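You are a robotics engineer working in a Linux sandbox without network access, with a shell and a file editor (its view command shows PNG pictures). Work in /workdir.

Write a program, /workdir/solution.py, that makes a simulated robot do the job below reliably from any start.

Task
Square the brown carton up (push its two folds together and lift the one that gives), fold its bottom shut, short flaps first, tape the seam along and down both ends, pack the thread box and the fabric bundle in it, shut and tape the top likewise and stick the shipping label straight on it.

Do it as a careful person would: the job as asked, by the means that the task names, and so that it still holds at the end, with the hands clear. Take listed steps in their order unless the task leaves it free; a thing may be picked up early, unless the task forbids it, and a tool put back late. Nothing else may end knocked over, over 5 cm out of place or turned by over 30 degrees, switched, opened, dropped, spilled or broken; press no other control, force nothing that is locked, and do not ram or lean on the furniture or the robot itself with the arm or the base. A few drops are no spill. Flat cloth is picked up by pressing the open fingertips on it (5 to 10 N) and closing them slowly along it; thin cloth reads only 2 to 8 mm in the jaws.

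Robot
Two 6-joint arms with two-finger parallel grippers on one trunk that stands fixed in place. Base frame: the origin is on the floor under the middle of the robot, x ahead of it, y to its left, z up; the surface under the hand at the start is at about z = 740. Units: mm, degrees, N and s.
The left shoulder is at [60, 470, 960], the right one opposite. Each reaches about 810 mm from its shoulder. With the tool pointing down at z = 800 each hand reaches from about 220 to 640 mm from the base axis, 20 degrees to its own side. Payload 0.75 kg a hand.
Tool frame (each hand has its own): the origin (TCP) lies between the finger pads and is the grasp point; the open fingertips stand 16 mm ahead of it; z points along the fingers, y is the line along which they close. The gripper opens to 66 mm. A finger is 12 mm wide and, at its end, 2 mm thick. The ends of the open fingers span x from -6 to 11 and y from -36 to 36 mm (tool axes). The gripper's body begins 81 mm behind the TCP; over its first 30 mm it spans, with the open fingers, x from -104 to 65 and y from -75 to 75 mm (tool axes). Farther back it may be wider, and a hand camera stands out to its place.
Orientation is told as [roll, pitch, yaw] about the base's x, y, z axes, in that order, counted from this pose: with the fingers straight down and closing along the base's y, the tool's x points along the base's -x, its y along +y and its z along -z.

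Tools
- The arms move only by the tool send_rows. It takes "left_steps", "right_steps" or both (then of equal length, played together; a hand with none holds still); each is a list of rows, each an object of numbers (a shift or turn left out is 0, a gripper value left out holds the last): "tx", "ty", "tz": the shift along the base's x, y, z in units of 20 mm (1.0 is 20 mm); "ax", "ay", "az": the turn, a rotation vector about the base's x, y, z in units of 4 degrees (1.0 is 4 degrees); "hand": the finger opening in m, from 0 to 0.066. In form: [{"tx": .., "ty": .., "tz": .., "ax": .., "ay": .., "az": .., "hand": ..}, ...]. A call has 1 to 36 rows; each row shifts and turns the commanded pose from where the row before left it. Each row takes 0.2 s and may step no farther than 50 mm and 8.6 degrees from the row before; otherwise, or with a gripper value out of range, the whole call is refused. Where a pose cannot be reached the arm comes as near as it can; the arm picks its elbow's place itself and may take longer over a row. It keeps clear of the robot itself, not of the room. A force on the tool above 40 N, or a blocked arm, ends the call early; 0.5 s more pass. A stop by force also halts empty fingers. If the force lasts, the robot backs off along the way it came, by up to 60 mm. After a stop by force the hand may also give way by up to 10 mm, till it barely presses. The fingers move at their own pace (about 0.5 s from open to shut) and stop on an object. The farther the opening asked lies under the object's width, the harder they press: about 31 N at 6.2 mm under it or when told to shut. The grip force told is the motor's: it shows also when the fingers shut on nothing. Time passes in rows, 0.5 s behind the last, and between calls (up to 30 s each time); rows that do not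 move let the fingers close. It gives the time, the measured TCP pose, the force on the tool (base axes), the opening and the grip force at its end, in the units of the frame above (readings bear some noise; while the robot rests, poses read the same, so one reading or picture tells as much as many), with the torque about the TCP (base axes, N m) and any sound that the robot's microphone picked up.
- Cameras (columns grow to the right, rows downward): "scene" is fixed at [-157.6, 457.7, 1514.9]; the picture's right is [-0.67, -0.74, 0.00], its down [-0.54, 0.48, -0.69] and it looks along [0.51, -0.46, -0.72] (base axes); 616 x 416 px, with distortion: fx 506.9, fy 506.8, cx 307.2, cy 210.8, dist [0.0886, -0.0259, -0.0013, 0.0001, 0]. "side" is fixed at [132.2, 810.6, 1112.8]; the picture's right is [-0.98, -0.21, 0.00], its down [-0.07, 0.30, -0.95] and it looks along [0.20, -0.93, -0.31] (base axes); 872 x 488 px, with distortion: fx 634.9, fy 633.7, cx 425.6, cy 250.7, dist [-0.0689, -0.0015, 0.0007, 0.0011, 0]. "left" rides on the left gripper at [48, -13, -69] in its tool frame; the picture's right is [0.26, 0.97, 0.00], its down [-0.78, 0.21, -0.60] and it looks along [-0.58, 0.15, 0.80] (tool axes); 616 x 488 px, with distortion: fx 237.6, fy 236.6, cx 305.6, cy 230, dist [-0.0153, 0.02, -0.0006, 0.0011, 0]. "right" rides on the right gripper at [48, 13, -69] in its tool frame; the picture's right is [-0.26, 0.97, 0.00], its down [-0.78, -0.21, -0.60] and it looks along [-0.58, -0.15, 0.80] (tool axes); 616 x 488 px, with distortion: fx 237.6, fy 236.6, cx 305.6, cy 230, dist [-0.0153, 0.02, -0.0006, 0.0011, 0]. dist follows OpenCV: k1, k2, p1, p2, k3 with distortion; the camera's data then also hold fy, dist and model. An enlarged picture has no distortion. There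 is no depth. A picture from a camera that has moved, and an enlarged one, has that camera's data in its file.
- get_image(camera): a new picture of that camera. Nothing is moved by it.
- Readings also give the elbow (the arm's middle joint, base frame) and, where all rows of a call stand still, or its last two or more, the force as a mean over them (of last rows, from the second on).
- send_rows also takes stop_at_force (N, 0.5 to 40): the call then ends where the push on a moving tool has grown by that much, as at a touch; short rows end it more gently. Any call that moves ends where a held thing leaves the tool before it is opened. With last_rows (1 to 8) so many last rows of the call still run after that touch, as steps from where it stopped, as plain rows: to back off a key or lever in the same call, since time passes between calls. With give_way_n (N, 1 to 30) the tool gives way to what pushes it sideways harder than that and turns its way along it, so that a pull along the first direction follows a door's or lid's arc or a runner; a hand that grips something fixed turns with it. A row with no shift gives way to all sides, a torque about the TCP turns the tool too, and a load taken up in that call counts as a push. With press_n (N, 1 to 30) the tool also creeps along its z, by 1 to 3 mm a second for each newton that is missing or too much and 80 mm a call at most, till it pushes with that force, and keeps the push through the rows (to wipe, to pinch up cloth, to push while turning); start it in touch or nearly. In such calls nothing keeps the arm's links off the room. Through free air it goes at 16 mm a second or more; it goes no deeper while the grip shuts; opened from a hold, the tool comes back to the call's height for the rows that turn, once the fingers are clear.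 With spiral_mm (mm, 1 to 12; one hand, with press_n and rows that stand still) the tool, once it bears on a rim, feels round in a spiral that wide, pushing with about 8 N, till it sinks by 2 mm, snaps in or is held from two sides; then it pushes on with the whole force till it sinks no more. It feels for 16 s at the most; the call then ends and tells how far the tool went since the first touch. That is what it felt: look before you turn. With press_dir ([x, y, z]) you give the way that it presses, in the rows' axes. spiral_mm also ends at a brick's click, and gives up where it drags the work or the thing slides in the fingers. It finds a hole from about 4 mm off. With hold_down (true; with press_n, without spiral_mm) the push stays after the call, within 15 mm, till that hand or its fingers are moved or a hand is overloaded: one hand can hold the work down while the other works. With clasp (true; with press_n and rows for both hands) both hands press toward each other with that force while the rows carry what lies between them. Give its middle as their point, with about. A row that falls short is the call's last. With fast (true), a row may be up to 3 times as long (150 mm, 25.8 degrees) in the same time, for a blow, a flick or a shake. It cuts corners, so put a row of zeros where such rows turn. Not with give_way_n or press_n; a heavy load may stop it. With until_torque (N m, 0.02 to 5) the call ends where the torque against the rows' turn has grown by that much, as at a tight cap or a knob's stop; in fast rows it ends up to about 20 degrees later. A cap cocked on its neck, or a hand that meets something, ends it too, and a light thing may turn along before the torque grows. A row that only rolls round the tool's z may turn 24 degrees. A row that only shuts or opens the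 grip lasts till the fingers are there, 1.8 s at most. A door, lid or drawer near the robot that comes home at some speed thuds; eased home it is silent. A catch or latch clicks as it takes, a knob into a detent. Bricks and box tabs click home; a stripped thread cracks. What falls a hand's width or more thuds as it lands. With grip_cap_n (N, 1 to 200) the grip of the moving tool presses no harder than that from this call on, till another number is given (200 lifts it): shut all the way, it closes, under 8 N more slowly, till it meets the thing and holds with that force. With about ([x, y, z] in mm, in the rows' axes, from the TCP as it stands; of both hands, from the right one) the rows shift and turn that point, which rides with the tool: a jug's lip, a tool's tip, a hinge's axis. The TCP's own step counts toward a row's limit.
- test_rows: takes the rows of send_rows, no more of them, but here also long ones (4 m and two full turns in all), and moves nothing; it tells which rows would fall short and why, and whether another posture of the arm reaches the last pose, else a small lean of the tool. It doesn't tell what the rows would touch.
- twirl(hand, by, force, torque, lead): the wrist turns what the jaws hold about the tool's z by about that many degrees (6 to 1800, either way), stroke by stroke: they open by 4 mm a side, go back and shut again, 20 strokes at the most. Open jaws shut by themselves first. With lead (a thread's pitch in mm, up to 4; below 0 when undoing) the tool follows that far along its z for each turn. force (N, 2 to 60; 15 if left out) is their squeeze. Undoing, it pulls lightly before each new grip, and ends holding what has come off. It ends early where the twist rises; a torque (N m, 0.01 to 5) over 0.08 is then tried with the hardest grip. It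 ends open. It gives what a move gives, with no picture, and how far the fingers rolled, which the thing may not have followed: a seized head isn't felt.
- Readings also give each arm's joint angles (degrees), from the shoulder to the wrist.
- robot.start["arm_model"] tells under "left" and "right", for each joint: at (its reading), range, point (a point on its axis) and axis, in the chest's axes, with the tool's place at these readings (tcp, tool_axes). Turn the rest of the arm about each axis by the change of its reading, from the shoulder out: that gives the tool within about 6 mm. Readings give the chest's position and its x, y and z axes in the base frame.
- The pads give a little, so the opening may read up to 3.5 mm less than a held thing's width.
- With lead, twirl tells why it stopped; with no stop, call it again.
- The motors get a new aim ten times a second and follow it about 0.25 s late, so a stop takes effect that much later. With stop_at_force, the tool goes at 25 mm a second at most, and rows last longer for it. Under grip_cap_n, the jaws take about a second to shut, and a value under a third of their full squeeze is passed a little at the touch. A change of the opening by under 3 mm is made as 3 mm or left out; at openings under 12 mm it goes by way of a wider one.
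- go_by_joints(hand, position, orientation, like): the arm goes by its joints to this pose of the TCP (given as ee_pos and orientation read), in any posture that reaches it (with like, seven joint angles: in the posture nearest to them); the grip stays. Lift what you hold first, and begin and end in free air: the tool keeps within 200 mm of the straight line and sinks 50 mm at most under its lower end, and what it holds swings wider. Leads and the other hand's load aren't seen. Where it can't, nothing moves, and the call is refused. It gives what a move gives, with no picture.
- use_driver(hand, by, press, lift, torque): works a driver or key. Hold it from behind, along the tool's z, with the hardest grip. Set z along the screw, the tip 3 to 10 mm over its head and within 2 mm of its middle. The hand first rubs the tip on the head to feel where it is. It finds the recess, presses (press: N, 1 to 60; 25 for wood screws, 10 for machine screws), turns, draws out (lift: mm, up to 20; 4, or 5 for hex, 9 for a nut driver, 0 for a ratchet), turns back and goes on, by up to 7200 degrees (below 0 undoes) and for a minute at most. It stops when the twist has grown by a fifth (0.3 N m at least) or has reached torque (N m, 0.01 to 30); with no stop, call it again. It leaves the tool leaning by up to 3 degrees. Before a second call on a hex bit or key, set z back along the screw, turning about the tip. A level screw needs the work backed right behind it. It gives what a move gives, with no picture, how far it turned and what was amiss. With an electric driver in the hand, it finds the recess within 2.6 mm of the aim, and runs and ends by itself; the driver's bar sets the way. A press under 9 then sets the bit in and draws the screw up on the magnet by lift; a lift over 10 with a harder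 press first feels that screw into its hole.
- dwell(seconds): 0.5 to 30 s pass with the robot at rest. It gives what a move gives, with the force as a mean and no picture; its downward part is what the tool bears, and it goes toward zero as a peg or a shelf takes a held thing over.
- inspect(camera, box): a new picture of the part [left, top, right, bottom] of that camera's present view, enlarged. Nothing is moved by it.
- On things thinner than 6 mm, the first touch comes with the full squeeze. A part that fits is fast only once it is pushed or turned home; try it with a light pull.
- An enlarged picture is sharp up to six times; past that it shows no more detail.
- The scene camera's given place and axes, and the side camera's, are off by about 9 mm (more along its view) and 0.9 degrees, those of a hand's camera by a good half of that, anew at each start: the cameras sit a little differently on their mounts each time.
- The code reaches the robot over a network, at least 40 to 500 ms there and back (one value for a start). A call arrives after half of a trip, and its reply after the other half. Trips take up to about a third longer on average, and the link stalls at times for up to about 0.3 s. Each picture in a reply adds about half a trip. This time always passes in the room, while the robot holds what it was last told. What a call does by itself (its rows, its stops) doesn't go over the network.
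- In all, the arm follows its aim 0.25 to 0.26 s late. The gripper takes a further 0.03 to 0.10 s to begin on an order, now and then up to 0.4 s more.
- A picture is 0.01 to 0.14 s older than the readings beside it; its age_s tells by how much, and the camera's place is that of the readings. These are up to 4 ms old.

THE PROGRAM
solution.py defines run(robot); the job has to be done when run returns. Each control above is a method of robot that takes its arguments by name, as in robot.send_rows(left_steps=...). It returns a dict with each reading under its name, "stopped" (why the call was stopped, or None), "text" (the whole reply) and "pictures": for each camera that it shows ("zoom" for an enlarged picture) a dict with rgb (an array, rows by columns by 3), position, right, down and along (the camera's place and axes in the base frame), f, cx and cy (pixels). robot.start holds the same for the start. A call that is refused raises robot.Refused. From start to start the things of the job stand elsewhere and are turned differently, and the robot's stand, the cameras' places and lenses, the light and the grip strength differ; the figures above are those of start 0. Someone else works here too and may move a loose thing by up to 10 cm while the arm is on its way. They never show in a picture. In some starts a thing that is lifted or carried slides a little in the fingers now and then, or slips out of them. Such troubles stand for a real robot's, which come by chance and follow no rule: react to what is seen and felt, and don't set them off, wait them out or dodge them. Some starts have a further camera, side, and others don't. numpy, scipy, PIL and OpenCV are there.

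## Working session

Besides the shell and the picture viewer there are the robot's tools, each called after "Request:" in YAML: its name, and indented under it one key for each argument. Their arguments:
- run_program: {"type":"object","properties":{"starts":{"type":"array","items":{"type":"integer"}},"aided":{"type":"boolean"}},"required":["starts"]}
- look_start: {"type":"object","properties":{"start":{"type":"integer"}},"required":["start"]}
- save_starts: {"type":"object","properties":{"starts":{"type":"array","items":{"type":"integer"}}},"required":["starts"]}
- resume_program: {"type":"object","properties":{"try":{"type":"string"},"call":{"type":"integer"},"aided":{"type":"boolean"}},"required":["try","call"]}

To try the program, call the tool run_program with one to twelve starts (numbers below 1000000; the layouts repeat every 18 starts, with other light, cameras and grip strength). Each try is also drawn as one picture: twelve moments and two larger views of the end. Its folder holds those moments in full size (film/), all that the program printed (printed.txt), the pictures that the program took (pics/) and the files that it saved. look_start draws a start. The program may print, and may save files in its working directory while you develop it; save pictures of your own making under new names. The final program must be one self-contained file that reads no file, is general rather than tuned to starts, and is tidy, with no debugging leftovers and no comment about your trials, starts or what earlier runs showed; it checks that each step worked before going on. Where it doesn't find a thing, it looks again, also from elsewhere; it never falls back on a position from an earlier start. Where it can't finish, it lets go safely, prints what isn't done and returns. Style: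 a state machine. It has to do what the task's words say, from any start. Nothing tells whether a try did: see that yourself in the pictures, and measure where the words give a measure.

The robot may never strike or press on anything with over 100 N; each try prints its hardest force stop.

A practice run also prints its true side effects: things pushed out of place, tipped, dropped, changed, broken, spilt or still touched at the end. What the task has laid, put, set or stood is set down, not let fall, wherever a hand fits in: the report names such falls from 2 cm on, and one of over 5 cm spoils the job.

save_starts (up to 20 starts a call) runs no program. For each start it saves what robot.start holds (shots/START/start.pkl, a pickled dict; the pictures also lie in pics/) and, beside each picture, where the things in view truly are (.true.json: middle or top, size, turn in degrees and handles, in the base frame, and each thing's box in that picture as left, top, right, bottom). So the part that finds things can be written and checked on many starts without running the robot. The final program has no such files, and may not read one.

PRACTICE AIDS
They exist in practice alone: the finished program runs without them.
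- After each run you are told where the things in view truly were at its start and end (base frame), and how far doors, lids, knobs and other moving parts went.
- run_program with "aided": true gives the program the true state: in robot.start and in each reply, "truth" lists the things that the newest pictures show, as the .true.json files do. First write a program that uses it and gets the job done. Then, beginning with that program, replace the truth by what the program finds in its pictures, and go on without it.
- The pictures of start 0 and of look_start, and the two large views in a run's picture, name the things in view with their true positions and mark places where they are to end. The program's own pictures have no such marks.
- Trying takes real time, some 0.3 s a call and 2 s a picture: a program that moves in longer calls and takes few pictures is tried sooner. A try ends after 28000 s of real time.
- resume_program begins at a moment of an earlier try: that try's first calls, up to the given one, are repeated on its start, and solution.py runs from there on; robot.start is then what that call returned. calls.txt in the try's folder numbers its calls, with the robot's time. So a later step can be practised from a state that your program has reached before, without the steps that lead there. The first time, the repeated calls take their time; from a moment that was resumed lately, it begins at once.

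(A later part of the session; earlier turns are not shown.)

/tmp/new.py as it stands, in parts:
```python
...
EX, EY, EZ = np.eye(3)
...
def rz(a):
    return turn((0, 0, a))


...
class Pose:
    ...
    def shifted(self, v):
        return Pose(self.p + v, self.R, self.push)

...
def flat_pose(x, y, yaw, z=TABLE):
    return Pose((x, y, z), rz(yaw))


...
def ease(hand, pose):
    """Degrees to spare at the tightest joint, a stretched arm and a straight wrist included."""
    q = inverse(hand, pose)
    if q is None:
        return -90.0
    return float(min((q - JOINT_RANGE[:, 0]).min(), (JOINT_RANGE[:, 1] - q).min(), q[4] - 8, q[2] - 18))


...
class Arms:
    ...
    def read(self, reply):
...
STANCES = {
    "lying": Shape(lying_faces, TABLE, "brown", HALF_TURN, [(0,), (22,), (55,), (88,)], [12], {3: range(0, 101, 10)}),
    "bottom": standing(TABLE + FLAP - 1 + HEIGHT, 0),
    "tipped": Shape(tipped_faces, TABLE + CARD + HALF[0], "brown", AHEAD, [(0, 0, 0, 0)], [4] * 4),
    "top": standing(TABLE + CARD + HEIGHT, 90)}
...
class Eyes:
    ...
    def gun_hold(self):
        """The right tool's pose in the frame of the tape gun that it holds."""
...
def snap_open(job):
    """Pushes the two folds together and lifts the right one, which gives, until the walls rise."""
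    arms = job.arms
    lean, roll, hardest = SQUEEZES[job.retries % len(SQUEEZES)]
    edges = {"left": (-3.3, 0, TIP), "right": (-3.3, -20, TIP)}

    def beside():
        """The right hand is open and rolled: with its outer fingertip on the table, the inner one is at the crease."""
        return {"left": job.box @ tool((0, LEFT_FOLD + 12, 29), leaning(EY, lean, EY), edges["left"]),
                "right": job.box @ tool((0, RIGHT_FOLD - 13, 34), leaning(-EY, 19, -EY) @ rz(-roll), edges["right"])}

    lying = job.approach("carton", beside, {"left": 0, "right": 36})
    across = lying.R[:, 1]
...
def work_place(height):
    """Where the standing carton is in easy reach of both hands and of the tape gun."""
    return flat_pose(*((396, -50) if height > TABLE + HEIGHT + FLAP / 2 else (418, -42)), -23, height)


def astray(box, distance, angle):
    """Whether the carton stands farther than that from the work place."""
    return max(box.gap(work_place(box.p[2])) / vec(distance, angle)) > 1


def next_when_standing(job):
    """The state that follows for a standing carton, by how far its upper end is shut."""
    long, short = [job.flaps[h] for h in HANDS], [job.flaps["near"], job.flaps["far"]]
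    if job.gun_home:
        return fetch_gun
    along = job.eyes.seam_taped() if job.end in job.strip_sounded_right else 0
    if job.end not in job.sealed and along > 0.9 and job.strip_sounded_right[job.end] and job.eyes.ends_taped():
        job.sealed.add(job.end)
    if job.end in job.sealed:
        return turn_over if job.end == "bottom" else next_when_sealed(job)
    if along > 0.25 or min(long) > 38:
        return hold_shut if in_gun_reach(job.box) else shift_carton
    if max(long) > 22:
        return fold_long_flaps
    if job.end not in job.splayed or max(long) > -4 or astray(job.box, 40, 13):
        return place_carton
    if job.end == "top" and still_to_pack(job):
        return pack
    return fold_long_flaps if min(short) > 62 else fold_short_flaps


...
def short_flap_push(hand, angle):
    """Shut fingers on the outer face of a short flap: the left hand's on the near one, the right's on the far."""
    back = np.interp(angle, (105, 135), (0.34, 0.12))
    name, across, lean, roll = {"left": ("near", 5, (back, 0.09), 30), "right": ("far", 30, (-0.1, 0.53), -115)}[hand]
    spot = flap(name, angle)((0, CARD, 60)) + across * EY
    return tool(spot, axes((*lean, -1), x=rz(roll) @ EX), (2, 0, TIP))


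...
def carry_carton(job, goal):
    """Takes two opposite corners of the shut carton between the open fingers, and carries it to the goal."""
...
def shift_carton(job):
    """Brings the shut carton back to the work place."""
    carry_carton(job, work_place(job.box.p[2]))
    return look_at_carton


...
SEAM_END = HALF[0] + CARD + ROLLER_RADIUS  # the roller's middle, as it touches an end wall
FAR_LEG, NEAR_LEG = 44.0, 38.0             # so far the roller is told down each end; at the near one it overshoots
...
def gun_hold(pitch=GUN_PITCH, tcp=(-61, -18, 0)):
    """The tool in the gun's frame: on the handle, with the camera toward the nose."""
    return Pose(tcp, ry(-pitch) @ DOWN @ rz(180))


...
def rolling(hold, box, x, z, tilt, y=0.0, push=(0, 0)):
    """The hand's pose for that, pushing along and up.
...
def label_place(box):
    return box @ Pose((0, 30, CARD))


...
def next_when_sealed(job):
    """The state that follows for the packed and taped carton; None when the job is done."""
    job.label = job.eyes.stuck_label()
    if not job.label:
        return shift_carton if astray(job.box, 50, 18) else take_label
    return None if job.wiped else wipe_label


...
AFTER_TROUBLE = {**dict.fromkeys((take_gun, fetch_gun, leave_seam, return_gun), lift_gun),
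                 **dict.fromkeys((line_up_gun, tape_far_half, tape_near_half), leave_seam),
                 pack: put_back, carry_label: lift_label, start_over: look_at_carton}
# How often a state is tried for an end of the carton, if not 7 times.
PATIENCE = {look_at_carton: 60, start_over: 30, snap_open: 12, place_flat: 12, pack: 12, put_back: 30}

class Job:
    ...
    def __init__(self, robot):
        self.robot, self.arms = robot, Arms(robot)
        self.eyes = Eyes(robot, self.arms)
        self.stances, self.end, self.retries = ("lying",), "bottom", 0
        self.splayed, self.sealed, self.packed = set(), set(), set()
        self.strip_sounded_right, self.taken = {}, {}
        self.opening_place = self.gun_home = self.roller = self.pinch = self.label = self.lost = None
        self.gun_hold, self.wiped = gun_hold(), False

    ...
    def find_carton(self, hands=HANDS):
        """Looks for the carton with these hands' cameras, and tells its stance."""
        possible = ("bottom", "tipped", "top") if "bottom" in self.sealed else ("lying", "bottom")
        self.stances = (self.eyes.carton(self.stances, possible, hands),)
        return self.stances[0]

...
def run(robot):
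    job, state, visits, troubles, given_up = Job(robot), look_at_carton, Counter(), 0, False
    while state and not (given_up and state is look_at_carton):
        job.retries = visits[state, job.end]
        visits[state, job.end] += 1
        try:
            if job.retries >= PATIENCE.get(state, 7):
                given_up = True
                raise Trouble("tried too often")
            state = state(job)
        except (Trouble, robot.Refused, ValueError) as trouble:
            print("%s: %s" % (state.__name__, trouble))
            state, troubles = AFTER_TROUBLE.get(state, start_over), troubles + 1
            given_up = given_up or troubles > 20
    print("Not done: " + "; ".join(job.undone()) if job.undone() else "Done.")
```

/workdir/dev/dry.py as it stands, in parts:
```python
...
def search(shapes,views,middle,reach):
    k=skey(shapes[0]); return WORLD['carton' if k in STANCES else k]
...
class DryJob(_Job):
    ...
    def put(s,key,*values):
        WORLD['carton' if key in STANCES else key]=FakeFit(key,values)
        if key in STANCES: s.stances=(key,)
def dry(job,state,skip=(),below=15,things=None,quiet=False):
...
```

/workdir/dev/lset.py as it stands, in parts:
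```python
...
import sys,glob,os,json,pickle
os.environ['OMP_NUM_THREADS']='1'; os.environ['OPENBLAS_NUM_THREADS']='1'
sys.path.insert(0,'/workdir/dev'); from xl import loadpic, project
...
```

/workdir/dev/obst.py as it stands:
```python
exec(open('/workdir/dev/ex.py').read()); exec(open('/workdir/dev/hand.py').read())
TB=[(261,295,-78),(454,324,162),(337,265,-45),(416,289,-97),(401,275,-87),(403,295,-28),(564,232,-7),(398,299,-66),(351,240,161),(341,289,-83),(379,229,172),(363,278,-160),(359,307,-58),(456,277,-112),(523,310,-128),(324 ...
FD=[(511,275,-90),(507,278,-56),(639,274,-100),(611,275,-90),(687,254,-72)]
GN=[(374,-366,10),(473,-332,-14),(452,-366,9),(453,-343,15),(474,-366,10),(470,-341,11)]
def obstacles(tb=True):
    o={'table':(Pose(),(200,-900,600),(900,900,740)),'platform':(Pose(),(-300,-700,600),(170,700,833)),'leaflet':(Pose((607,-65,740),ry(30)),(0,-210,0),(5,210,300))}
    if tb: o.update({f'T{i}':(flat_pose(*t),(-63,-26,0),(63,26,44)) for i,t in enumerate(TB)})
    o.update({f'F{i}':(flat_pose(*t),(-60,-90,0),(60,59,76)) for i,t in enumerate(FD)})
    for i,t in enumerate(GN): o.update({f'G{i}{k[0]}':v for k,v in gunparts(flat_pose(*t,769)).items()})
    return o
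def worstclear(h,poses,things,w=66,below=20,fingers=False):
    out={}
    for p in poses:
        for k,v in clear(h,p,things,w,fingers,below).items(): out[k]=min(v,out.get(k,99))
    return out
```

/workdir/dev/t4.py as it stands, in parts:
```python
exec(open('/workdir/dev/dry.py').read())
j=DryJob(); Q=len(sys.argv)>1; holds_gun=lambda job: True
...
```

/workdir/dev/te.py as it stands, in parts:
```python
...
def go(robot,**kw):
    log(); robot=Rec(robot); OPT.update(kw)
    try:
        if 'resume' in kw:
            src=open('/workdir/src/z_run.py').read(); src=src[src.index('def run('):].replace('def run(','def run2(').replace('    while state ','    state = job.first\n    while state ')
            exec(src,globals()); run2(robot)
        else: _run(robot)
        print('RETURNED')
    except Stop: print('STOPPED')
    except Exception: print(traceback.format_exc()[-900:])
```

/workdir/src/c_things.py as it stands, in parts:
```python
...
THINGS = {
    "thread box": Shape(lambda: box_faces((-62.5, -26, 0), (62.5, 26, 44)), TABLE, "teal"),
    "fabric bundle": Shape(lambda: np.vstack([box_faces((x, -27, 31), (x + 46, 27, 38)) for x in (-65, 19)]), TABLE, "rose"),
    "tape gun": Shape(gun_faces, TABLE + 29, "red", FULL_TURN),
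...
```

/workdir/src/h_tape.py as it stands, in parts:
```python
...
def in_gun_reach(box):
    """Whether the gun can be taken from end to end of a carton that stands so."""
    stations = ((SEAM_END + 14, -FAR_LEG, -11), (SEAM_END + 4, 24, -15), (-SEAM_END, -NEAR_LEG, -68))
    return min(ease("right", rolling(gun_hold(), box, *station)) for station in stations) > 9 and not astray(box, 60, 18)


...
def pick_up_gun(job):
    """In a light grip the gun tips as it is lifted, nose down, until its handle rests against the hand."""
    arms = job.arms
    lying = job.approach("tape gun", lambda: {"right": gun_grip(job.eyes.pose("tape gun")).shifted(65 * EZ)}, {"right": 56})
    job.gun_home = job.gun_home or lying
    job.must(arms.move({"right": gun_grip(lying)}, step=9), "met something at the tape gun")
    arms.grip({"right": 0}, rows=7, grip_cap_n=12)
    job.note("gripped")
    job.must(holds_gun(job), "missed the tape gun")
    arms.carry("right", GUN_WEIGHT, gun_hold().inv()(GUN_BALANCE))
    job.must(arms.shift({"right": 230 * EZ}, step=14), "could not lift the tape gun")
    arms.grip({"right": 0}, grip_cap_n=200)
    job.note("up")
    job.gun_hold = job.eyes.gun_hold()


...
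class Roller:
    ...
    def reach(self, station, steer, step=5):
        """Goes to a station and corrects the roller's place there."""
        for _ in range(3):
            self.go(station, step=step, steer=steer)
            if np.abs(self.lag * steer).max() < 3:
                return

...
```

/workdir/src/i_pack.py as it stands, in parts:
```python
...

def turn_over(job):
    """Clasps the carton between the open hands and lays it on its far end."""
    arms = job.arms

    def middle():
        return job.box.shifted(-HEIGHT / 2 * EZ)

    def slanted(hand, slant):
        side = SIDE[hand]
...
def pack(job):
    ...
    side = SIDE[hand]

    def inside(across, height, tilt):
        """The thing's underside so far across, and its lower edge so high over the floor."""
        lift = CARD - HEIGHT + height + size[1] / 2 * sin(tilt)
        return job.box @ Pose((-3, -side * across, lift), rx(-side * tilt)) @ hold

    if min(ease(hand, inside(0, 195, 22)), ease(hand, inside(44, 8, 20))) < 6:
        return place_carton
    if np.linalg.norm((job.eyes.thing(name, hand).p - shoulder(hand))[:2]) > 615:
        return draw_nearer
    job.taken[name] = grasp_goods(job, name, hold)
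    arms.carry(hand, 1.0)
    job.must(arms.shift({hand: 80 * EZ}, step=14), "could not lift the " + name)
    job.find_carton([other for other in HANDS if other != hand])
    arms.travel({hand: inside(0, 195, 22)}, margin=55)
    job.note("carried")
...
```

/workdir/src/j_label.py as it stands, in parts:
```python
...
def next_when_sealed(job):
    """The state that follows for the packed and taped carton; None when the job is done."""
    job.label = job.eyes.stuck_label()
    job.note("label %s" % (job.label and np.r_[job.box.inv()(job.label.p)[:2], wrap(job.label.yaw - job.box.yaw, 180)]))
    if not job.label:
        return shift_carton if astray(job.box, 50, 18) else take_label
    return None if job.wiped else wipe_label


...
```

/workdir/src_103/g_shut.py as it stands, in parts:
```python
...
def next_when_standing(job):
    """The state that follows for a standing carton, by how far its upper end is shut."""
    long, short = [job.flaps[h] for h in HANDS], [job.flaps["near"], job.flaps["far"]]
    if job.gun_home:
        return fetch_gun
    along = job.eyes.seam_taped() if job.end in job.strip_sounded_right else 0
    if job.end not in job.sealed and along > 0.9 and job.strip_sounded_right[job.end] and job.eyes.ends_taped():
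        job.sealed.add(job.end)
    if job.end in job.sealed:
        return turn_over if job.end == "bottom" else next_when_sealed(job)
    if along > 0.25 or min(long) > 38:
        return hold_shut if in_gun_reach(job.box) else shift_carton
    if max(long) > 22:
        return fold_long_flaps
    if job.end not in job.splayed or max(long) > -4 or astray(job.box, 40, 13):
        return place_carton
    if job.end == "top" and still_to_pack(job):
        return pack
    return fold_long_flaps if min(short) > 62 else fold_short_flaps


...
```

```bash
cd /workdir && cat > dev/reach.py <<'E'
import os; os.environ['OMP_NUM_THREADS']='1'; os.environ['OPENBLAS_NUM_THREADS']='1'
exec(open('/workdir/dev/dry.py').read())
single_out=lambda shape,view,m,r: search([shape],[],m,r)
holds_gun=lambda job: True
from multiprocessing import Pool
def case(a):
    name,end,dist,ang,flaps,k=a
    j=DryJob(); j.end=end
    j.put('tape gun',452,-366,9); j.put('thread box',401,275,-87); j.put('fabric bundle',568,-511,-1); j.put('label',611,275,0)
    w=work_place(STANCES[end].height); d=rz(45*(k//2))@EX*dist; yaw=w.yaw+ang*(1 if k%2 else -1)
    j.put(end,*(w.p+d)[:2],yaw,90,*flaps); j.find_carton(); ar=j.arms; ar.trace=[]; ar.tag=''
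    states={'label':[take_label,lift_label,carry_label,lay_label,look_at_carton],'pack2':[pack],'tape':[hold_shut,take_gun,line_up_gun,tape_far_half,tape_near_half,leave_seam,return_gun]}.get(name) or [globals()[name]]
    if name=='tape' and not in_gun_reach(j.box): return name,end,k,99,'skip'
    if name=='pack2': j.packed={'thread box'}
    if name=='wipe_label': j.label=label_place(j.box)
    try:
        for s in states:
            if s is look_at_carton: break
            if s(j) is place_carton: return name,end,k,99,'re'
    except Trouble as t: return name,end,k,-99,s.__name__+str(t)
    e=min((int(ease(h,aims[h])),h[0]+':'+tag) for aims,op,moved,tag in ar.trace for h in moved)
    return name,end,k,*e
A=[]
for end in('bottom','top'):
    for name,dist,ang,fl in (('fold_short_flaps',30,10,(-22,-32,-5,-5)),('fold_long_flaps',30,10,(-22,-32,76,76)),('place_carton',60,20,(0,0,0,0)),('tape',35,12,(90,90,90,90)),('shift_carton',60,20,(90,90,90,90))):
        A+=[(name,end,dist,ang,fl,k) for k in range(16)]
for name,end,dist,ang,fl in (('turn_over','bottom',45,15,(90,)*4),('pack','top',35,11,(-22,-32,-5,-5)),('pack2','top',35,11,(-22,-32,-5,-5)),('label','top',45,16,(90,)*4),('wipe_label','top',45,16,(90,)*4)):
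    A+=[(name,end,dist,ang,fl,k) for k in range(16)]
R=Pool(2).map(case,A)
for i in range(0,len(R),16): print(R[i][0],R[i][1],[r[3] for r in R[i:i+16]],{r[4] for r in R[i:i+16] if r[3]<0})
E
time timeout 400 python3 dev/reach.py
```

```text
fold_short_flaps bottom [22, -99, 28, -99, 32, -99, 32, 12, 29, 18, 23, -90, 18, -90, 17, -90] {'l:approached', 'l:deep', 'fold_short_flapsthe right hand cannot get there'}
fold_long_flaps bottom [17, 26, 16, 29, 17, 31, 20, 30, 22, 27, 23, 24, 22, 22, 20, 23] set()
place_carton bottom [11, 11, 11, 11, 11, 11, 11, 11, 11, 11, 11, 11, 11, 11, 11, 11] set()
tape bottom [-90, 99, 99, 99, 99, 99, 99, 5, 99, 5, 5, 5, -90, 5, -90, -90] {'l:cut', 'r:hover'}
shift_carton bottom [22, 12, 32, 3, 35, 26, 31, 35, 28, 36, 28, 40, 22, 33, 14, 31] set()
fold_short_flaps top [19, -99, 21, -99, 24, -99, 27, 8, 25, 19, 21, 13, 16, 6, 15, -90] {'r:approached', 'fold_short_flapsthe right hand cannot get there'}
fold_long_flaps top [0, 15, -3, 18, 0, 20, 6, 20, 13, 17, 14, 13, 12, 10, 7, 11] {'l:above'}
place_carton top [5, 5, 5, 5, 5, 5, 5, 5, 5, 5, 5, 5, 5, 5, 5, 5] set()
tape top [99, -90, 99, -90, 99, 3, 99, 5, 99, 5, 5, 5, -90, 5, -90, 5] {'l:cut', 'r:hover'}
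shift_carton top [15, 11, 24, 0, 27, 17, 22, 25, 17, 27, 17, 32, 15, 27, 10, 21] set()
turn_over bottom [-4, 26, -3, 28, -3, 26, -4, 20, -4, 25, -4, 24, -4, 16, -3, 22] {'r:clasped'}
pack top [99, 8, 14, 15, 8, 21, 21, 22, 3, 19, 12, 12, 99, 99, 99, 99] set()
pack2 top [19, 22, 16, 19, 17, 21, 22, 25, 27, 24, 28, 22, 28, 22, 24, 26] set()
label top [24, 20, 24, 17, 23, 21, 24, 24, 23, 24, 21, 24, 22, 21, 22, 22] set()
wipe_label top [22, 5, 19, -90, 21, 6, 24, 3, 20, -1, 18, -2, 19, -1, 22, 2] {'r:', 'l:', 'l:wiped'}
real	0m7.162s
user	0m13.300s
sys	0m0.447s
```

```bash
cd /workdir && cat > /tmp/e.py <<'E'
import sys; sys.path.insert(0,'/workdir/dev'); from sub import sub
sub('g_shut.py','''def next_when_standing(job):
''','''def needs_placing(job):
    """Whether steps keep failing while the carton is not quite on the work place."""
    return job.setbacks > 1 and astray(job.box, 14, 5)


def next_when_standing(job):
''')
sub('g_shut.py','''    if job.end in job.sealed:
        return turn_over if job.end == "bottom" else next_when_sealed(job)
    if along > 0.25 or min(long) > 38:
        return hold_shut if in_gun_reach(job.box) else shift_carton
    if max(long) > 22:
        return fold_long_flaps
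    if job.end not in job.splayed or max(long) > -4 or astray(job.box, 40, 13):
''','''    if job.end in job.sealed:
        return next_when_sealed(job) if job.end == "top" else shift_carton if needs_placing(job) else turn_over
    if along > 0.25 or min(long) > 38:
        return hold_shut if in_gun_reach(job.box) and not needs_placing(job) else shift_carton
    if max(long) > 22:
        return fold_long_flaps
    if job.end not in job.splayed or max(long) > -4 or astray(job.box, 40, 13) or needs_placing(job):
''')
sub('g_shut.py','''    arms = job.arms
    splay = {"left": -10, "right": -14}
''','''    arms, job.setbacks = job.arms, 0
    splay = {"left": -10, "right": -14}
''')
sub('g_shut.py','''    carry_carton(job, work_place(job.box.p[2]))
''','''    job.setbacks = 0
    carry_carton(job, work_place(job.box.p[2]))
''')
sub('j_label.py','''    if not job.label:
        return shift_carton if astray(job.box, 50, 18) else take_label
    return None if job.wiped else wipe_label
''','''    if job.label and job.wiped:
        return None
    if needs_placing(job) or not job.label and astray(job.box, 50, 18):
        return shift_carton
    return wipe_label if job.label else take_label
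''')
sub('z_run.py','''        self.stances, self.end, self.retries = ("lying",), "bottom", 0
''','''        self.stances, self.end, self.retries = ("lying",), "bottom", 0
        self.setbacks = 0  # troubles since the carton was last carried to the work place
''')
sub('z_run.py','''            state, troubles = AFTER_TROUBLE.get(state, start_over), troubles + 1
''','''            state, troubles, job.setbacks = AFTER_TROUBLE.get(state, start_over), troubles + 1, job.setbacks + 1
''')
sub('z_run.py','place_flat: 12, pack: 12, put_back: 30}','place_flat: 12, place_carton: 12, pack: 12, put_back: 30}')
E
python3 /tmp/e.py; python3 dev/build.py /tmp/new.py; cat > /tmp/p.py <<'E'
exec(open('/tmp/new.py').read())
for end in('bottom','top'):
    w=work_place(STANCES[end].height)
    for dx,dy,a in((0,0,0),(10,0,4),(15,10,6),(20,0,0),(18,4,8),(25,10,10),(31,12,14),(35,0,12),(25,25,12),(35,0,-12)):
        box=flat_pose(w.p[0]+dx,w.p[1]+dy,w.yaw+a,w.p[2])
        print(end,dx,dy,a,in_gun_reach(box),[round(ease("right",rolling(gun_hold(),box,*s))) for s in((SEAM_END+16,26,-13),(SEAM_END+16,-FAR_LEG,-11),(SEAM_END+4,24,-15))], round(ease('right',box@short_flap_push('right',-30).shifted((0,-40,55)))))
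E
python3 /tmp/p.py
```

```text
2109 lines; longest 125
bottom 0 0 0 True [27, 44, 34] 35
bottom 10 0 4 True [16, 37, 27] 23
bottom 15 10 6 True [-90, 29, 18] 9
bottom 20 0 0 True [17, 38, 26] 26
bottom 18 4 8 True [-90, 27, 16] -90
bottom 25 10 10 False [-90, 17, -2] -90
bottom 31 12 14 False [-90, -90, -90] -90
bottom 35 0 12 False [-90, 10, -90] -90
bottom 25 25 12 False [-90, 0, -90] -90
bottom 35 0 -12 True [26, 44, 31] 39
top 0 0 0 True [38, 42, 44] 32
top 10 0 4 True [30, 38, 38] 25
top 15 10 6 True [21, 34, 31] 13
top 20 0 0 True [31, 38, 38] 27
top 18 4 8 True [19, 32, 30] 5
top 25 10 10 True [3, 25, 22] -90
top 31 12 14 False [-90, 10, 9] -90
top 35 0 12 True [-90, 19, 17] -90
top 25 25 12 True [-90, 14, 10] -90
top 35 0 -12 False [38, 40, 42] 34
```

```bash
cd /workdir && cat > /tmp/e.py <<'E'
import sys; sys.path.insert(0,'/workdir/dev'); from sub import sub
sub('h_tape.py','(SEAM_END + 4, 24, -15), (-SEAM_END','(SEAM_END + 16, 26, -13), (-SEAM_END')
E
python3 /tmp/e.py; python3 dev/build.py; python3 dev/lint.py solution.py | tail -4; timeout 100 python3 dev/reach.py | grep tape; cp solution.py good_106.py; cp -r src src_106
```

```text
2109 lines; longest 125
never read: ['_', '__call__', '__init__', '__matmul__', 'run', 'score']
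candidates unused {'score'}
undefined: ['trouble']
long: []
tape bottom [-90, 99, 99, 99, 99, 99, 99, 5, 99, 5, 5, 5, -90, 5, -90, 99] {'l:cut'}
tape top [99, 99, 99, 99, 99, 99, 99, 5, 99, 5, 5, 5, -90, 5, -90, 5] {'l:cut'}
```

Request:
run_program:
  starts: [239,240,241,242,243,244,245,250,251,252,254,266]

```text
start 239: the program ran to its end; ended at 1024 s after 462 calls; force stops 0; side effects: none; picture: runs/106_start239/film.png
truly, at the start (base frame, mm): brown carton middle [397.0, 39.0, 742.0], turned -74.0 degrees; thread box middle [403.0, 295.0, 762.0], turned -28.0 degrees; brown carton inside top [354.0, 27.0, 818.0], turned -74.0 degrees; fabric bundle middle [568.0, -511.0, 759.0], turned -1.0 degrees; shipping label middle [677.0, 245.0, 815.0], turned -60.0 degrees; brown carton back bottom flap middle [352.0, -129.0, 751.0], turned to 0.0 degrees (shut 90.0, open 0.0); brown carton right bottom flap middle [363.0, -157.0, 744.0], turned to -0.0 degrees (shut 90.0, open 0.0); brown carton back wall middle [437.0, -106.0, 751.0], turned to 178.0 degrees (shut 90.0, open 0.0); brown carton right wall middle [445.0, -135.0, 744.0], turned to 2.0 degrees (shut 90.0, open 0.0); brown carton front bottom flap middle [311.0, 15.0, 742.0], turned to 0.0 degrees (shut 90.0, open 0.0); brown carton left bottom flap middle [307.0, 45.0, 748.0], turned to 0.0 degrees (shut 90.0, open 0.0); brown carton back top flap middle [523.0, -82.0, 751.0], turned to 0.0 degrees (shut 90.0, open 0.0); brown carton right top flap middle [527.0, -112.0, 744.0], turned to -0.0 degrees (shut 90.0, open 0.0); red tape gun middle [453.0, -343.0, 769.0], turned 15.0 degrees; brown carton left wall middle [389.0, 68.0, 748.0], turned to 2.0 degrees (shut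 90.0, open 0.0); brown carton left top flap middle [470.0, 91.0, 748.0], turned to 0.0 degrees (shut 90.0, open 0.0)
truly, at the end (base frame, mm): brown carton middle [401.0, -110.0, 792.0], turned 161.0 degrees; thread box middle [405.0, -80.0, 769.0], turned -19.0 degrees; brown carton inside top [426.0, -38.0, 748.0], turned 161.0 degrees; fabric bundle middle [437.0, 3.0, 766.0], turned -18.0 degrees; shipping label middle [440.0, -9.0, 845.0], turned -109.0 degrees; brown carton front top flap middle [413.0, -74.0, 843.0], turned to 90.1 degrees (shut 90.0, open 0.0); brown carton right top flap middle [363.0, -17.0, 839.0], turned to 90.0 degrees (shut 90.0, open 0.0); brown carton back top flap middle [443.0, -3.0, 843.0], turned to 90.3 degrees (shut 90.0, open 0.0); brown carton right wall middle [328.0, -3.0, 792.0], turned to 91.7 degrees (shut 90.0, open 0.0); brown carton left top flap middle [494.0, -60.0, 839.0], turned to 90.0 degrees (shut 90.0, open 0.0); brown carton back wall middle [456.0, 33.0, 792.0], turned to 88.3 degrees (shut 90.0, open 0.0); brown carton right bottom flap middle [363.0, -17.0, 745.0], turned to 89.7 degrees (shut 90.0, open 0.0); brown carton front bottom flap middle [413.0, -74.0, 742.0], turned to 90.0 degrees (shut 90.0, open 0.0); brown carton left wall middle [529.0, -74.0, 792.0], turned to 91.7 degrees (shut 90.0, open 0.0); brown carton back bottom flap middle [443.0, -3.0, 742.0], turned to 90.0 degrees (shut 90.0, open 0.0); brown carton left bottom flap middle [494.0, -60.0, 745.0], turned to 89.7 degrees (shut 90.0, open 0.0)
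truly, parts that move: brown carton back bottom flap turns from 90 (shut) to 0 (open) degrees: 0 at the start, -47.7 to 90.3 on the way, 90 at the end; brown carton right bottom flap turns from 90 (shut) to 0 (open) degrees: -0 at the start, -16.2 to 134 on the way, 89.7 at the end; brown carton back wall turns from 90 (shut) to 0 (open) degrees: 178 at the start, 45 to 178 on the way, 88.3 at the end; brown carton right wall turns from 90 (shut) to 0 (open) degrees: 2 at the start, 2 to 135 on the way, 91.7 at the end; brown carton front bottom flap turns from 90 (shut) to 0 (open) degrees: 0 at the start, -70.6 to 90.3 on the way, 90 at the end; brown carton left bottom flap turns from 90 (shut) to 0 (open) degrees: 0 at the start, -19.2 to 133.3 on the way, 89.7 at the end; brown carton back top flap turns from 90 (shut) to 0 (open) degrees: 0 at the start, -48.8 to 90.3 on the way, 90.3 at the end; brown carton right top flap turns from 90 (shut) to 0 (open) degrees: -0 at the start, -0 to 118.3 on the way, 90 at the end
pack: the fabric bundle is no longer where it was
Done.

start 240: the program ran to its end; ended at 907 s after 456 calls; force stops 0; side effects: none; picture: runs/106_start240/film.png
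truly, at the start (base frame, mm): brown carton middle [474.0, 30.0, 742.0], turned -80.0 degrees; thread box middle [564.0, 232.0, 762.0], turned -7.0 degrees; brown carton inside top [430.0, 22.0, 818.0], turned -80.0 degrees; fabric bundle middle [538.0, -492.0, 759.0], turned 11.0 degrees; shipping label middle [690.0, 297.0, 815.0], turned -93.0 degrees; brown carton back bottom flap middle [413.0, -134.0, 751.0], turned to 0.0 degrees (shut 90.0, open 0.0); brown carton front bottom flap middle [387.0, 14.0, 742.0], turned to 0.0 degrees (shut 90.0, open 0.0); brown carton back wall middle [501.0, -118.0, 751.0], turned to 178.0 degrees (shut 90.0, open 0.0); brown carton left bottom flap middle [385.0, 44.0, 748.0], turned to 0.0 degrees (shut 90.0, open 0.0); brown carton left wall middle [469.0, 59.0, 748.0], turned to 2.0 degrees (shut 90.0, open 0.0); brown carton back top flap middle [588.0, -102.0, 751.0], turned to 0.0 degrees (shut 90.0, open 0.0); brown carton front top flap middle [562.0, 45.0, 742.0], turned to 0.0 degrees (shut 90.0, open 0.0); brown carton left top flap middle [553.0, 74.0, 748.0], turned to 0.0 degrees (shut 90.0, open 0.0); red tape gun middle [554.0, -371.0, 769.0], turned 2.0 degrees
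truly, at the end (base frame, mm): brown carton middle [435.0, -123.0, 792.0], turned 169.0 degrees; thread box middle [438.0, -93.0, 769.0], turned -10.0 degrees; brown carton inside top [450.0, -48.0, 748.0], turned 169.0 degrees; fabric bundle middle [450.0, -7.0, 766.0], turned -11.0 degrees; shipping label middle [457.0, -20.0, 845.0], turned -100.0 degrees; brown carton right top flap middle [384.0, -36.0, 839.0], turned to 90.0 degrees (shut 90.0, open 0.0); brown carton front top flap middle [442.0, -85.0, 843.0], turned to 90.1 degrees (shut 90.0, open 0.0); brown carton right wall middle [347.0, -27.0, 792.0], turned to 91.6 degrees (shut 90.0, open 0.0); brown carton back top flap middle [462.0, -10.0, 843.0], turned to 90.3 degrees (shut 90.0, open 0.0); brown carton left top flap middle [520.0, -60.0, 839.0], turned to 90.0 degrees (shut 90.0, open 0.0); brown carton back wall middle [469.0, 27.0, 792.0], turned to 88.4 degrees (shut 90.0, open 0.0); brown carton front bottom flap middle [442.0, -85.0, 742.0], turned to 90.0 degrees (shut 90.0, open 0.0); brown carton left wall middle [557.0, -68.0, 792.0], turned to 91.6 degrees (shut 90.0, open 0.0); brown carton back bottom flap middle [462.0, -10.0, 742.0], turned to 90.0 degrees (shut 90.0, open 0.0)
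truly, parts that move: brown carton back bottom flap turns from 90 (shut) to 0 (open) degrees: 0 at the start, -49.2 to 90.3 on the way, 90 at the end; brown carton front bottom flap turns from 90 (shut) to 0 (open) degrees: 0 at the start, -70.9 to 90.3 on the way, 90 at the end; brown carton back wall turns from 90 (shut) to 0 (open) degrees: 178 at the start, 45 to 178 on the way, 88.4 at the end; brown carton left bottom flap turns from 90 (shut) to 0 (open) degrees: 0 at the start, -21 to 134.1 on the way, 89.7 at the end; brown carton left wall turns from 90 (shut) to 0 (open) degrees: 2 at the start, 2 to 135 on the way, 91.6 at the end; brown carton back top flap turns from 90 (shut) to 0 (open) degrees: 0 at the start, -50.8 to 90.4 on the way, 90.3 at the end; brown carton front top flap turns from 90 (shut) to 0 (open) degrees: 0 at the start, -69.5 to 90.3 on the way, 90.1 at the end; brown carton left top flap turns from 90 (shut) to 0 (open) degrees: 0 at the start, 0 to 119.9 on the way, 90 at the end
Done.

start 241: the program ran to its end; ended at 940 s after 459 calls; force stops 0; side effects: none; picture: runs/106_start241/film.png
truly, at the start (base frame, mm): brown carton middle [472.0, 78.0, 742.0], turned -89.0 degrees; thread box middle [398.0, 299.0, 762.0], turned -66.0 degrees; brown carton inside top [427.0, 77.0, 818.0], turned -89.0 degrees; fabric bundle middle [520.0, -457.0, 759.0], turned -173.0 degrees; shipping label middle [639.0, 310.0, 815.0], turned -102.0 degrees; brown carton left bottom flap middle [386.0, 106.0, 748.0], turned to 0.0 degrees (shut 90.0, open 0.0); brown carton left wall middle [471.0, 108.0, 748.0], turned to 2.0 degrees (shut 90.0, open 0.0); brown carton front bottom flap middle [383.0, 76.0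, 742.0], turned to 0.0 degrees (shut 90.0, open 0.0); brown carton back bottom flap middle [386.0, -74.0, 751.0], turned to 0.0 degrees (shut 90.0, open 0.0); brown carton right bottom flap middle [390.0, -104.0, 744.0], turned to -0.0 degrees (shut 90.0, open 0.0); brown carton left top flap middle [556.0, 109.0, 748.0], turned to 0.0 degrees (shut 90.0, open 0.0); brown carton front top flap middle [561.0, 79.0, 742.0], turned to 0.0 degrees (shut 90.0, open 0.0); brown carton back wall middle [474.0, -72.0, 751.0], turned to 178.0 degrees (shut 90.0, open 0.0); brown carton right wall middle [475.0, -103.0, 744.0], turned to 2.0 degrees (shut 90.0, open 0.0); label feeder middle [664.0, 305.0, 777.0], turned -102.0 degrees; brown carton back top flap middle [563.0, -71.0, 751.0], turned to 0.0 degrees (shut 90.0, open 0.0)
truly, at the end (base frame, mm): brown carton middle [422.0, -106.0, 792.0], turned 168.0 degrees; thread box middle [419.0, -74.0, 769.0], turned -13.0 degrees; brown carton inside top [438.0, -31.0, 748.0], turned 168.0 degrees; fabric bundle middle [441.0, 12.0, 766.0], turned 170.0 degrees; shipping label middle [450.0, -8.0, 845.0], turned -103.0 degrees; brown carton right top flap middle [373.0, -17.0, 839.0], turned to 90.0 degrees (shut 90.0, open 0.0); brown carton front top flap middle [430.0, -68.0, 843.0], turned to 90.1 degrees (shut 90.0, open 0.0); brown carton back top flap middle [451.0, 6.0, 843.0], turned to 90.3 degrees (shut 90.0, open 0.0); brown carton right wall middle [336.0, -8.0, 792.0], turned to 91.7 degrees (shut 90.0, open 0.0); brown carton left top flap middle [508.0, -45.0, 839.0], turned to 90.0 degrees (shut 90.0, open 0.0); brown carton back wall middle [459.0, 43.0, 792.0], turned to 88.3 degrees (shut 90.0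, open 0.0); brown carton right bottom flap middle [373.0, -17.0, 745.0], turned to 89.7 degrees (shut 90.0, open 0.0); brown carton front bottom flap middle [430.0, -68.0, 742.0], turned to 90.0 degrees (shut 90.0, open 0.0); brown carton back bottom flap middle [451.0, 6.0, 742.0], turned to 90.0 degrees (shut 90.0, open 0.0); brown carton left wall middle [545.0, -54.0, 792.0], turned to 91.7 degrees (shut 90.0, open 0.0)
truly, parts that move: brown carton left bottom flap turns from 90 (shut) to 0 (open) degrees: 0 at the start, -20 to 136 on the way, 89.7 at the end; brown carton left wall turns from 90 (shut) to 0 (open) degrees: 2 at the start, 2 to 135 on the way, 91.7 at the end; brown carton front bottom flap turns from 90 (shut) to 0 (open) degrees: 0 at the start, -71.2 to 90.3 on the way, 90 at the end; brown carton back bottom flap turns from 90 (shut) to 0 (open) degrees: 0 at the start, -50.4 to 90.3 on the way, 90 at the end; brown carton right bottom flap turns from 90 (shut) to 0 (open) degrees: -0 at the start, -18.5 to 136.5 on the way, 89.7 at the end; brown carton left top flap turns from 90 (shut) to 0 (open) degrees: 0 at the start, 0 to 120.4 on the way, 90 at the end; brown carton front top flap turns from 90 (shut) to 0 (open) degrees: 0 at the start, -69.8 to 90.3 on the way, 90.1 at the end; brown carton back wall turns from 90 (shut) to 0 (open) degrees: 178 at the start, 45 to 178 on the way, 88.3 at the end
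Done.

start 242: the program ran to its end; ended at 912 s after 488 calls; force stops 0; side effects: none; picture: runs/106_start242/film.png
truly, at the start (base frame, mm): brown carton middle [445.0, 10.0, 742.0], turned -90.0 degrees; thread box middle [351.0, 240.0, 762.0], turned 161.0 degrees; brown carton inside top [400.0, 10.0, 818.0], turned -90.0 degrees; fabric bundle middle [565.0, -490.0, 759.0], turned 2.0 degrees; shipping label middle [585.0, 275.0, 815.0], turned -90.0 degrees; brown carton back bottom flap middle [356.0, -140.0, 751.0], turned to 0.0 degrees (shut 90.0, open 0.0); brown carton right bottom flap middle [360.0, -170.0, 744.0], turned to -0.0 degrees (shut 90.0, open 0.0); brown carton back wall middle [445.0, -140.0, 751.0], turned to 178.0 degrees (shut 90.0, open 0.0); brown carton right wall middle [445.0, -170.0, 744.0], turned to 2.0 degrees (shut 90.0, open 0.0); brown carton front bottom flap middle [356.0, 10.0, 742.0], turned to 0.0 degrees (shut 90.0, open 0.0); brown carton left bottom flap middle [360.0, 40.0, 748.0], turned to 0.0 degrees (shut 90.0, open 0.0); brown carton left wall middle [445.0, 40.0, 748.0], turned to 2.0 degrees (shut 90.0, open 0.0); brown carton back top flap middle [534.0, -140.0, 751.0], turned to 0.0 degrees (shut 90.0, open 0.0); brown carton right top flap middle [530.0, -170.0, 744.0], turned to -0.0 degrees (shut 90.0, open 0.0); brown carton front top flap middle [534.0, 10.0, 742.0], turned to 0.0 degrees (shut 90.0, open 0.0); brown carton left top flap middle [530.0, 40.0, 748.0], turned to 0.0 degrees (shut 90.0, open 0.0)
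truly, at the end (base frame, mm): brown carton middle [399.0, -106.0, 792.0], turned 164.0 degrees; thread box middle [401.0, -73.0, 769.0], turned 166.0 degrees; brown carton inside top [420.0, -32.0, 748.0], turned 164.0 degrees; fabric bundle middle [427.0, 11.0, 766.0], turned -17.0 degrees; shipping label middle [433.0, -2.0, 845.0], turned -105.0 degrees; brown carton front top flap middle [410.0, -69.0, 843.0], turned to 90.1 degrees (shut 90.0, open 0.0); brown carton right top flap middle [356.0, -15.0, 839.0], turned to 90.0 degrees (shut 90.0, open 0.0); brown carton back top flap middle [435.0, 4.0, 843.0], turned to 90.3 degrees (shut 90.0, open 0.0); brown carton right wall middle [320.0, -3.0, 792.0], turned to 91.7 degrees (shut 90.0, open 0.0); brown carton left top flap middle [489.0, -50.0, 839.0], turned to 90.0 degrees (shut 90.0, open 0.0); brown carton back wall middle [446.0, 41.0, 792.0], turned to 88.3 degrees (shut 90.0, open 0.0); brown carton front bottom flap middle [410.0, -69.0, 742.0], turned to 90.0 degrees (shut 90.0, open 0.0); brown carton left wall middle [525.0, -62.0, 792.0], turned to 91.7 degrees (shut 90.0, open 0.0); brown carton back bottom flap middle [435.0, 4.0, 742.0], turned to 90.0 degrees (shut 90.0, open 0.0); brown carton left bottom flap middle [489.0, -50.0, 745.0], turned to 89.7 degrees (shut 90.0, open 0.0)
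truly, parts that move: brown carton back bottom flap turns from 90 (shut) to 0 (open) degrees: 0 at the start, -48.8 to 90.4 on the way, 90 at the end; brown carton right bottom flap turns from 90 (shut) to 0 (open) degrees: -0 at the start, -17.8 to 137.4 on the way, 89.7 at the end; brown carton back wall turns from 90 (shut) to 0 (open) degrees: 178 at the start, 45 to 178 on the way, 88.3 at the end; brown carton right wall turns from 90 (shut) to 0 (open) degrees: 2 at the start, 2 to 135 on the way, 91.7 at the end; brown carton front bottom flap turns from 90 (shut) to 0 (open) degrees: 0 at the start, -70.8 to 90.3 on the way, 90 at the end; brown carton left bottom flap turns from 90 (shut) to 0 (open) degrees: 0 at the start, -21.4 to 136.4 on the way, 89.7 at the end; brown carton left wall turns from 90 (shut) to 0 (open) degrees: 2 at the start, 2 to 135 on the way, 91.7 at the end; brown carton back top flap turns from 90 (shut) to 0 (open) degrees: 0 at the start, -51.8 to 90.4 on the way, 90.3 at the end
Done.

start 243: the program ran to its end; ended at 873 s after 455 calls; force stops 0; side effects: none; picture: runs/106_start243/film.png
truly, at the start (base frame, mm): brown carton middle [390.0, 3.0, 742.0], turned -111.0 degrees; thread box middle [341.0, 289.0, 762.0], turned -83.0 degrees; brown carton inside top [348.0, 19.0, 818.0], turned -111.0 degrees; fabric bundle middle [465.0, -490.0, 759.0], turned 2.0 degrees; shipping label middle [485.0, 275.0, 815.0], turned -90.0 degrees; brown carton back wall middle [337.0, -137.0, 751.0], turned to 178.0 degrees (shut 90.0, open 0.0); brown carton right wall middle [326.0, -166.0, 744.0], turned to 2.0 degrees (shut 90.0, open 0.0); brown carton back bottom flap middle [254.0, -106.0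, 751.0], turned to 0.0 degrees (shut 90.0, open 0.0); brown carton back top flap middle [420.0, -169.0, 751.0], turned to 0.0 degrees (shut 90.0, open 0.0); brown carton right bottom flap middle [247.0, -135.0, 744.0], turned to -0.0 degrees (shut 90.0, open 0.0); brown carton right top flap middle [406.0, -196.0, 744.0], turned to -0.0 degrees (shut 90.0, open 0.0); brown carton left wall middle [401.0, 31.0, 748.0], turned to 2.0 degrees (shut 90.0, open 0.0); brown carton front bottom flap middle [307.0, 34.0, 742.0], turned to 0.0 degrees (shut 90.0, open 0.0); brown carton front top flap middle [473.0, -29.0, 742.0], turned to 0.0 degrees (shut 90.0, open 0.0); brown carton left bottom flap middle [321.0, 61.0, 748.0], turned to 0.0 degrees (shut 90.0, open 0.0); brown carton left top flap middle [480.0, 1.0, 748.0], turned to 0.0 degrees (shut 90.0, open 0.0)
truly, at the end (base frame, mm): brown carton middle [410.0, -116.0, 792.0], turned 165.0 degrees; thread box middle [421.0, -88.0, 769.0], turned -14.0 degrees; brown carton inside top [431.0, -42.0, 748.0], turned 165.0 degrees; fabric bundle middle [439.0, -1.0, 766.0], turned -15.0 degrees; shipping label middle [442.0, -16.0, 845.0], turned -105.0 degrees; brown carton right top flap middle [366.0, -26.0, 839.0], turned to 90.0 degrees (shut 90.0, open 0.0); brown carton front top flap middle [421.0, -79.0, 843.0], turned to 90.1 degrees (shut 90.0, open 0.0); brown carton back top flap middle [445.0, -6.0, 843.0], turned to 90.3 degrees (shut 90.0, open 0.0); brown carton right wall middle [330.0, -15.0, 792.0], turned to 91.7 degrees (shut 90.0, open 0.0); brown carton left top flap middle [499.0, -60.0, 839.0], turned to 90.0 degrees (shut 90.0, open 0.0); brown carton back wall middle [455.0, 31.0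, 792.0], turned to 88.3 degrees (shut 90.0, open 0.0); brown carton right bottom flap middle [366.0, -26.0, 745.0], turned to 89.7 degrees (shut 90.0, open 0.0); brown carton left wall middle [536.0, -71.0, 792.0], turned to 91.7 degrees (shut 90.0, open 0.0); brown carton back bottom flap middle [445.0, -6.0, 742.0], turned to 90.0 degrees (shut 90.0, open 0.0); red tape gun middle [368.0, -374.0, 769.0], turned 1.0 degrees; brown carton left bottom flap middle [499.0, -60.0, 745.0], turned to 89.7 degrees (shut 90.0, open 0.0)
truly, parts that move: brown carton back wall turns from 90 (shut) to 0 (open) degrees: 178 at the start, 45 to 178 on the way, 88.3 at the end; brown carton right wall turns from 90 (shut) to 0 (open) degrees: 2 at the start, 2 to 135 on the way, 91.7 at the end; brown carton back bottom flap turns from 90 (shut) to 0 (open) degrees: 0 at the start, -47.6 to 90.3 on the way, 90 at the end; brown carton back top flap turns from 90 (shut) to 0 (open) degrees: 0 at the start, -47.9 to 90.3 on the way, 90.3 at the end; brown carton right bottom flap turns from 90 (shut) to 0 (open) degrees: -0 at the start, -17.5 to 129.4 on the way, 89.7 at the end; brown carton right top flap turns from 90 (shut) to 0 (open) degrees: -0 at the start, -0 to 115.5 on the way, 90 at the end; brown carton left wall turns from 90 (shut) to 0 (open) degrees: 2 at the start, 2 to 135 on the way, 91.7 at the end; brown carton front bottom flap turns from 90 (shut) to 0 (open) degrees: 0 at the start, -70.7 to 90.3 on the way, 90 at the end
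Done.

start 244: the program ran to its end; ended at 914 s after 462 calls; force stops 0; side effects: none; picture: runs/106_start244/film.png
truly, at the start (base frame, mm): brown carton middle [445.0, 10.0, 742.0], turned -90.0 degrees; thread box middle [379.0, 229.0, 762.0], turned 172.0 degrees; brown carton inside top [400.0, 10.0, 818.0], turned -90.0 degrees; fabric bundle middle [565.0, -490.0, 759.0], turned 2.0 degrees; shipping label middle [585.0, 275.0, 815.0], turned -90.0 degrees; brown carton back bottom flap middle [356.0, -140.0, 751.0], turned to 0.0 degrees (shut 90.0, open 0.0); brown carton right bottom flap middle [360.0, -170.0, 744.0], turned to -0.0 degrees (shut 90.0, open 0.0); brown carton left bottom flap middle [360.0, 40.0, 748.0], turned to 0.0 degrees (shut 90.0, open 0.0); brown carton back wall middle [445.0, -140.0, 751.0], turned to 178.0 degrees (shut 90.0, open 0.0); brown carton front bottom flap middle [356.0, 10.0, 742.0], turned to 0.0 degrees (shut 90.0, open 0.0); brown carton right wall middle [445.0, -170.0, 744.0], turned to 2.0 degrees (shut 90.0, open 0.0); brown carton left wall middle [445.0, 40.0, 748.0], turned to 2.0 degrees (shut 90.0, open 0.0); brown carton back top flap middle [534.0, -140.0, 751.0], turned to 0.0 degrees (shut 90.0, open 0.0); brown carton right top flap middle [530.0, -170.0, 744.0], turned to -0.0 degrees (shut 90.0, open 0.0); brown carton left top flap middle [530.0, 40.0, 748.0], turned to 0.0 degrees (shut 90.0, open 0.0); brown carton front top flap middle [534.0, 10.0, 742.0], turned to 0.0 degrees (shut 90.0, open 0.0)
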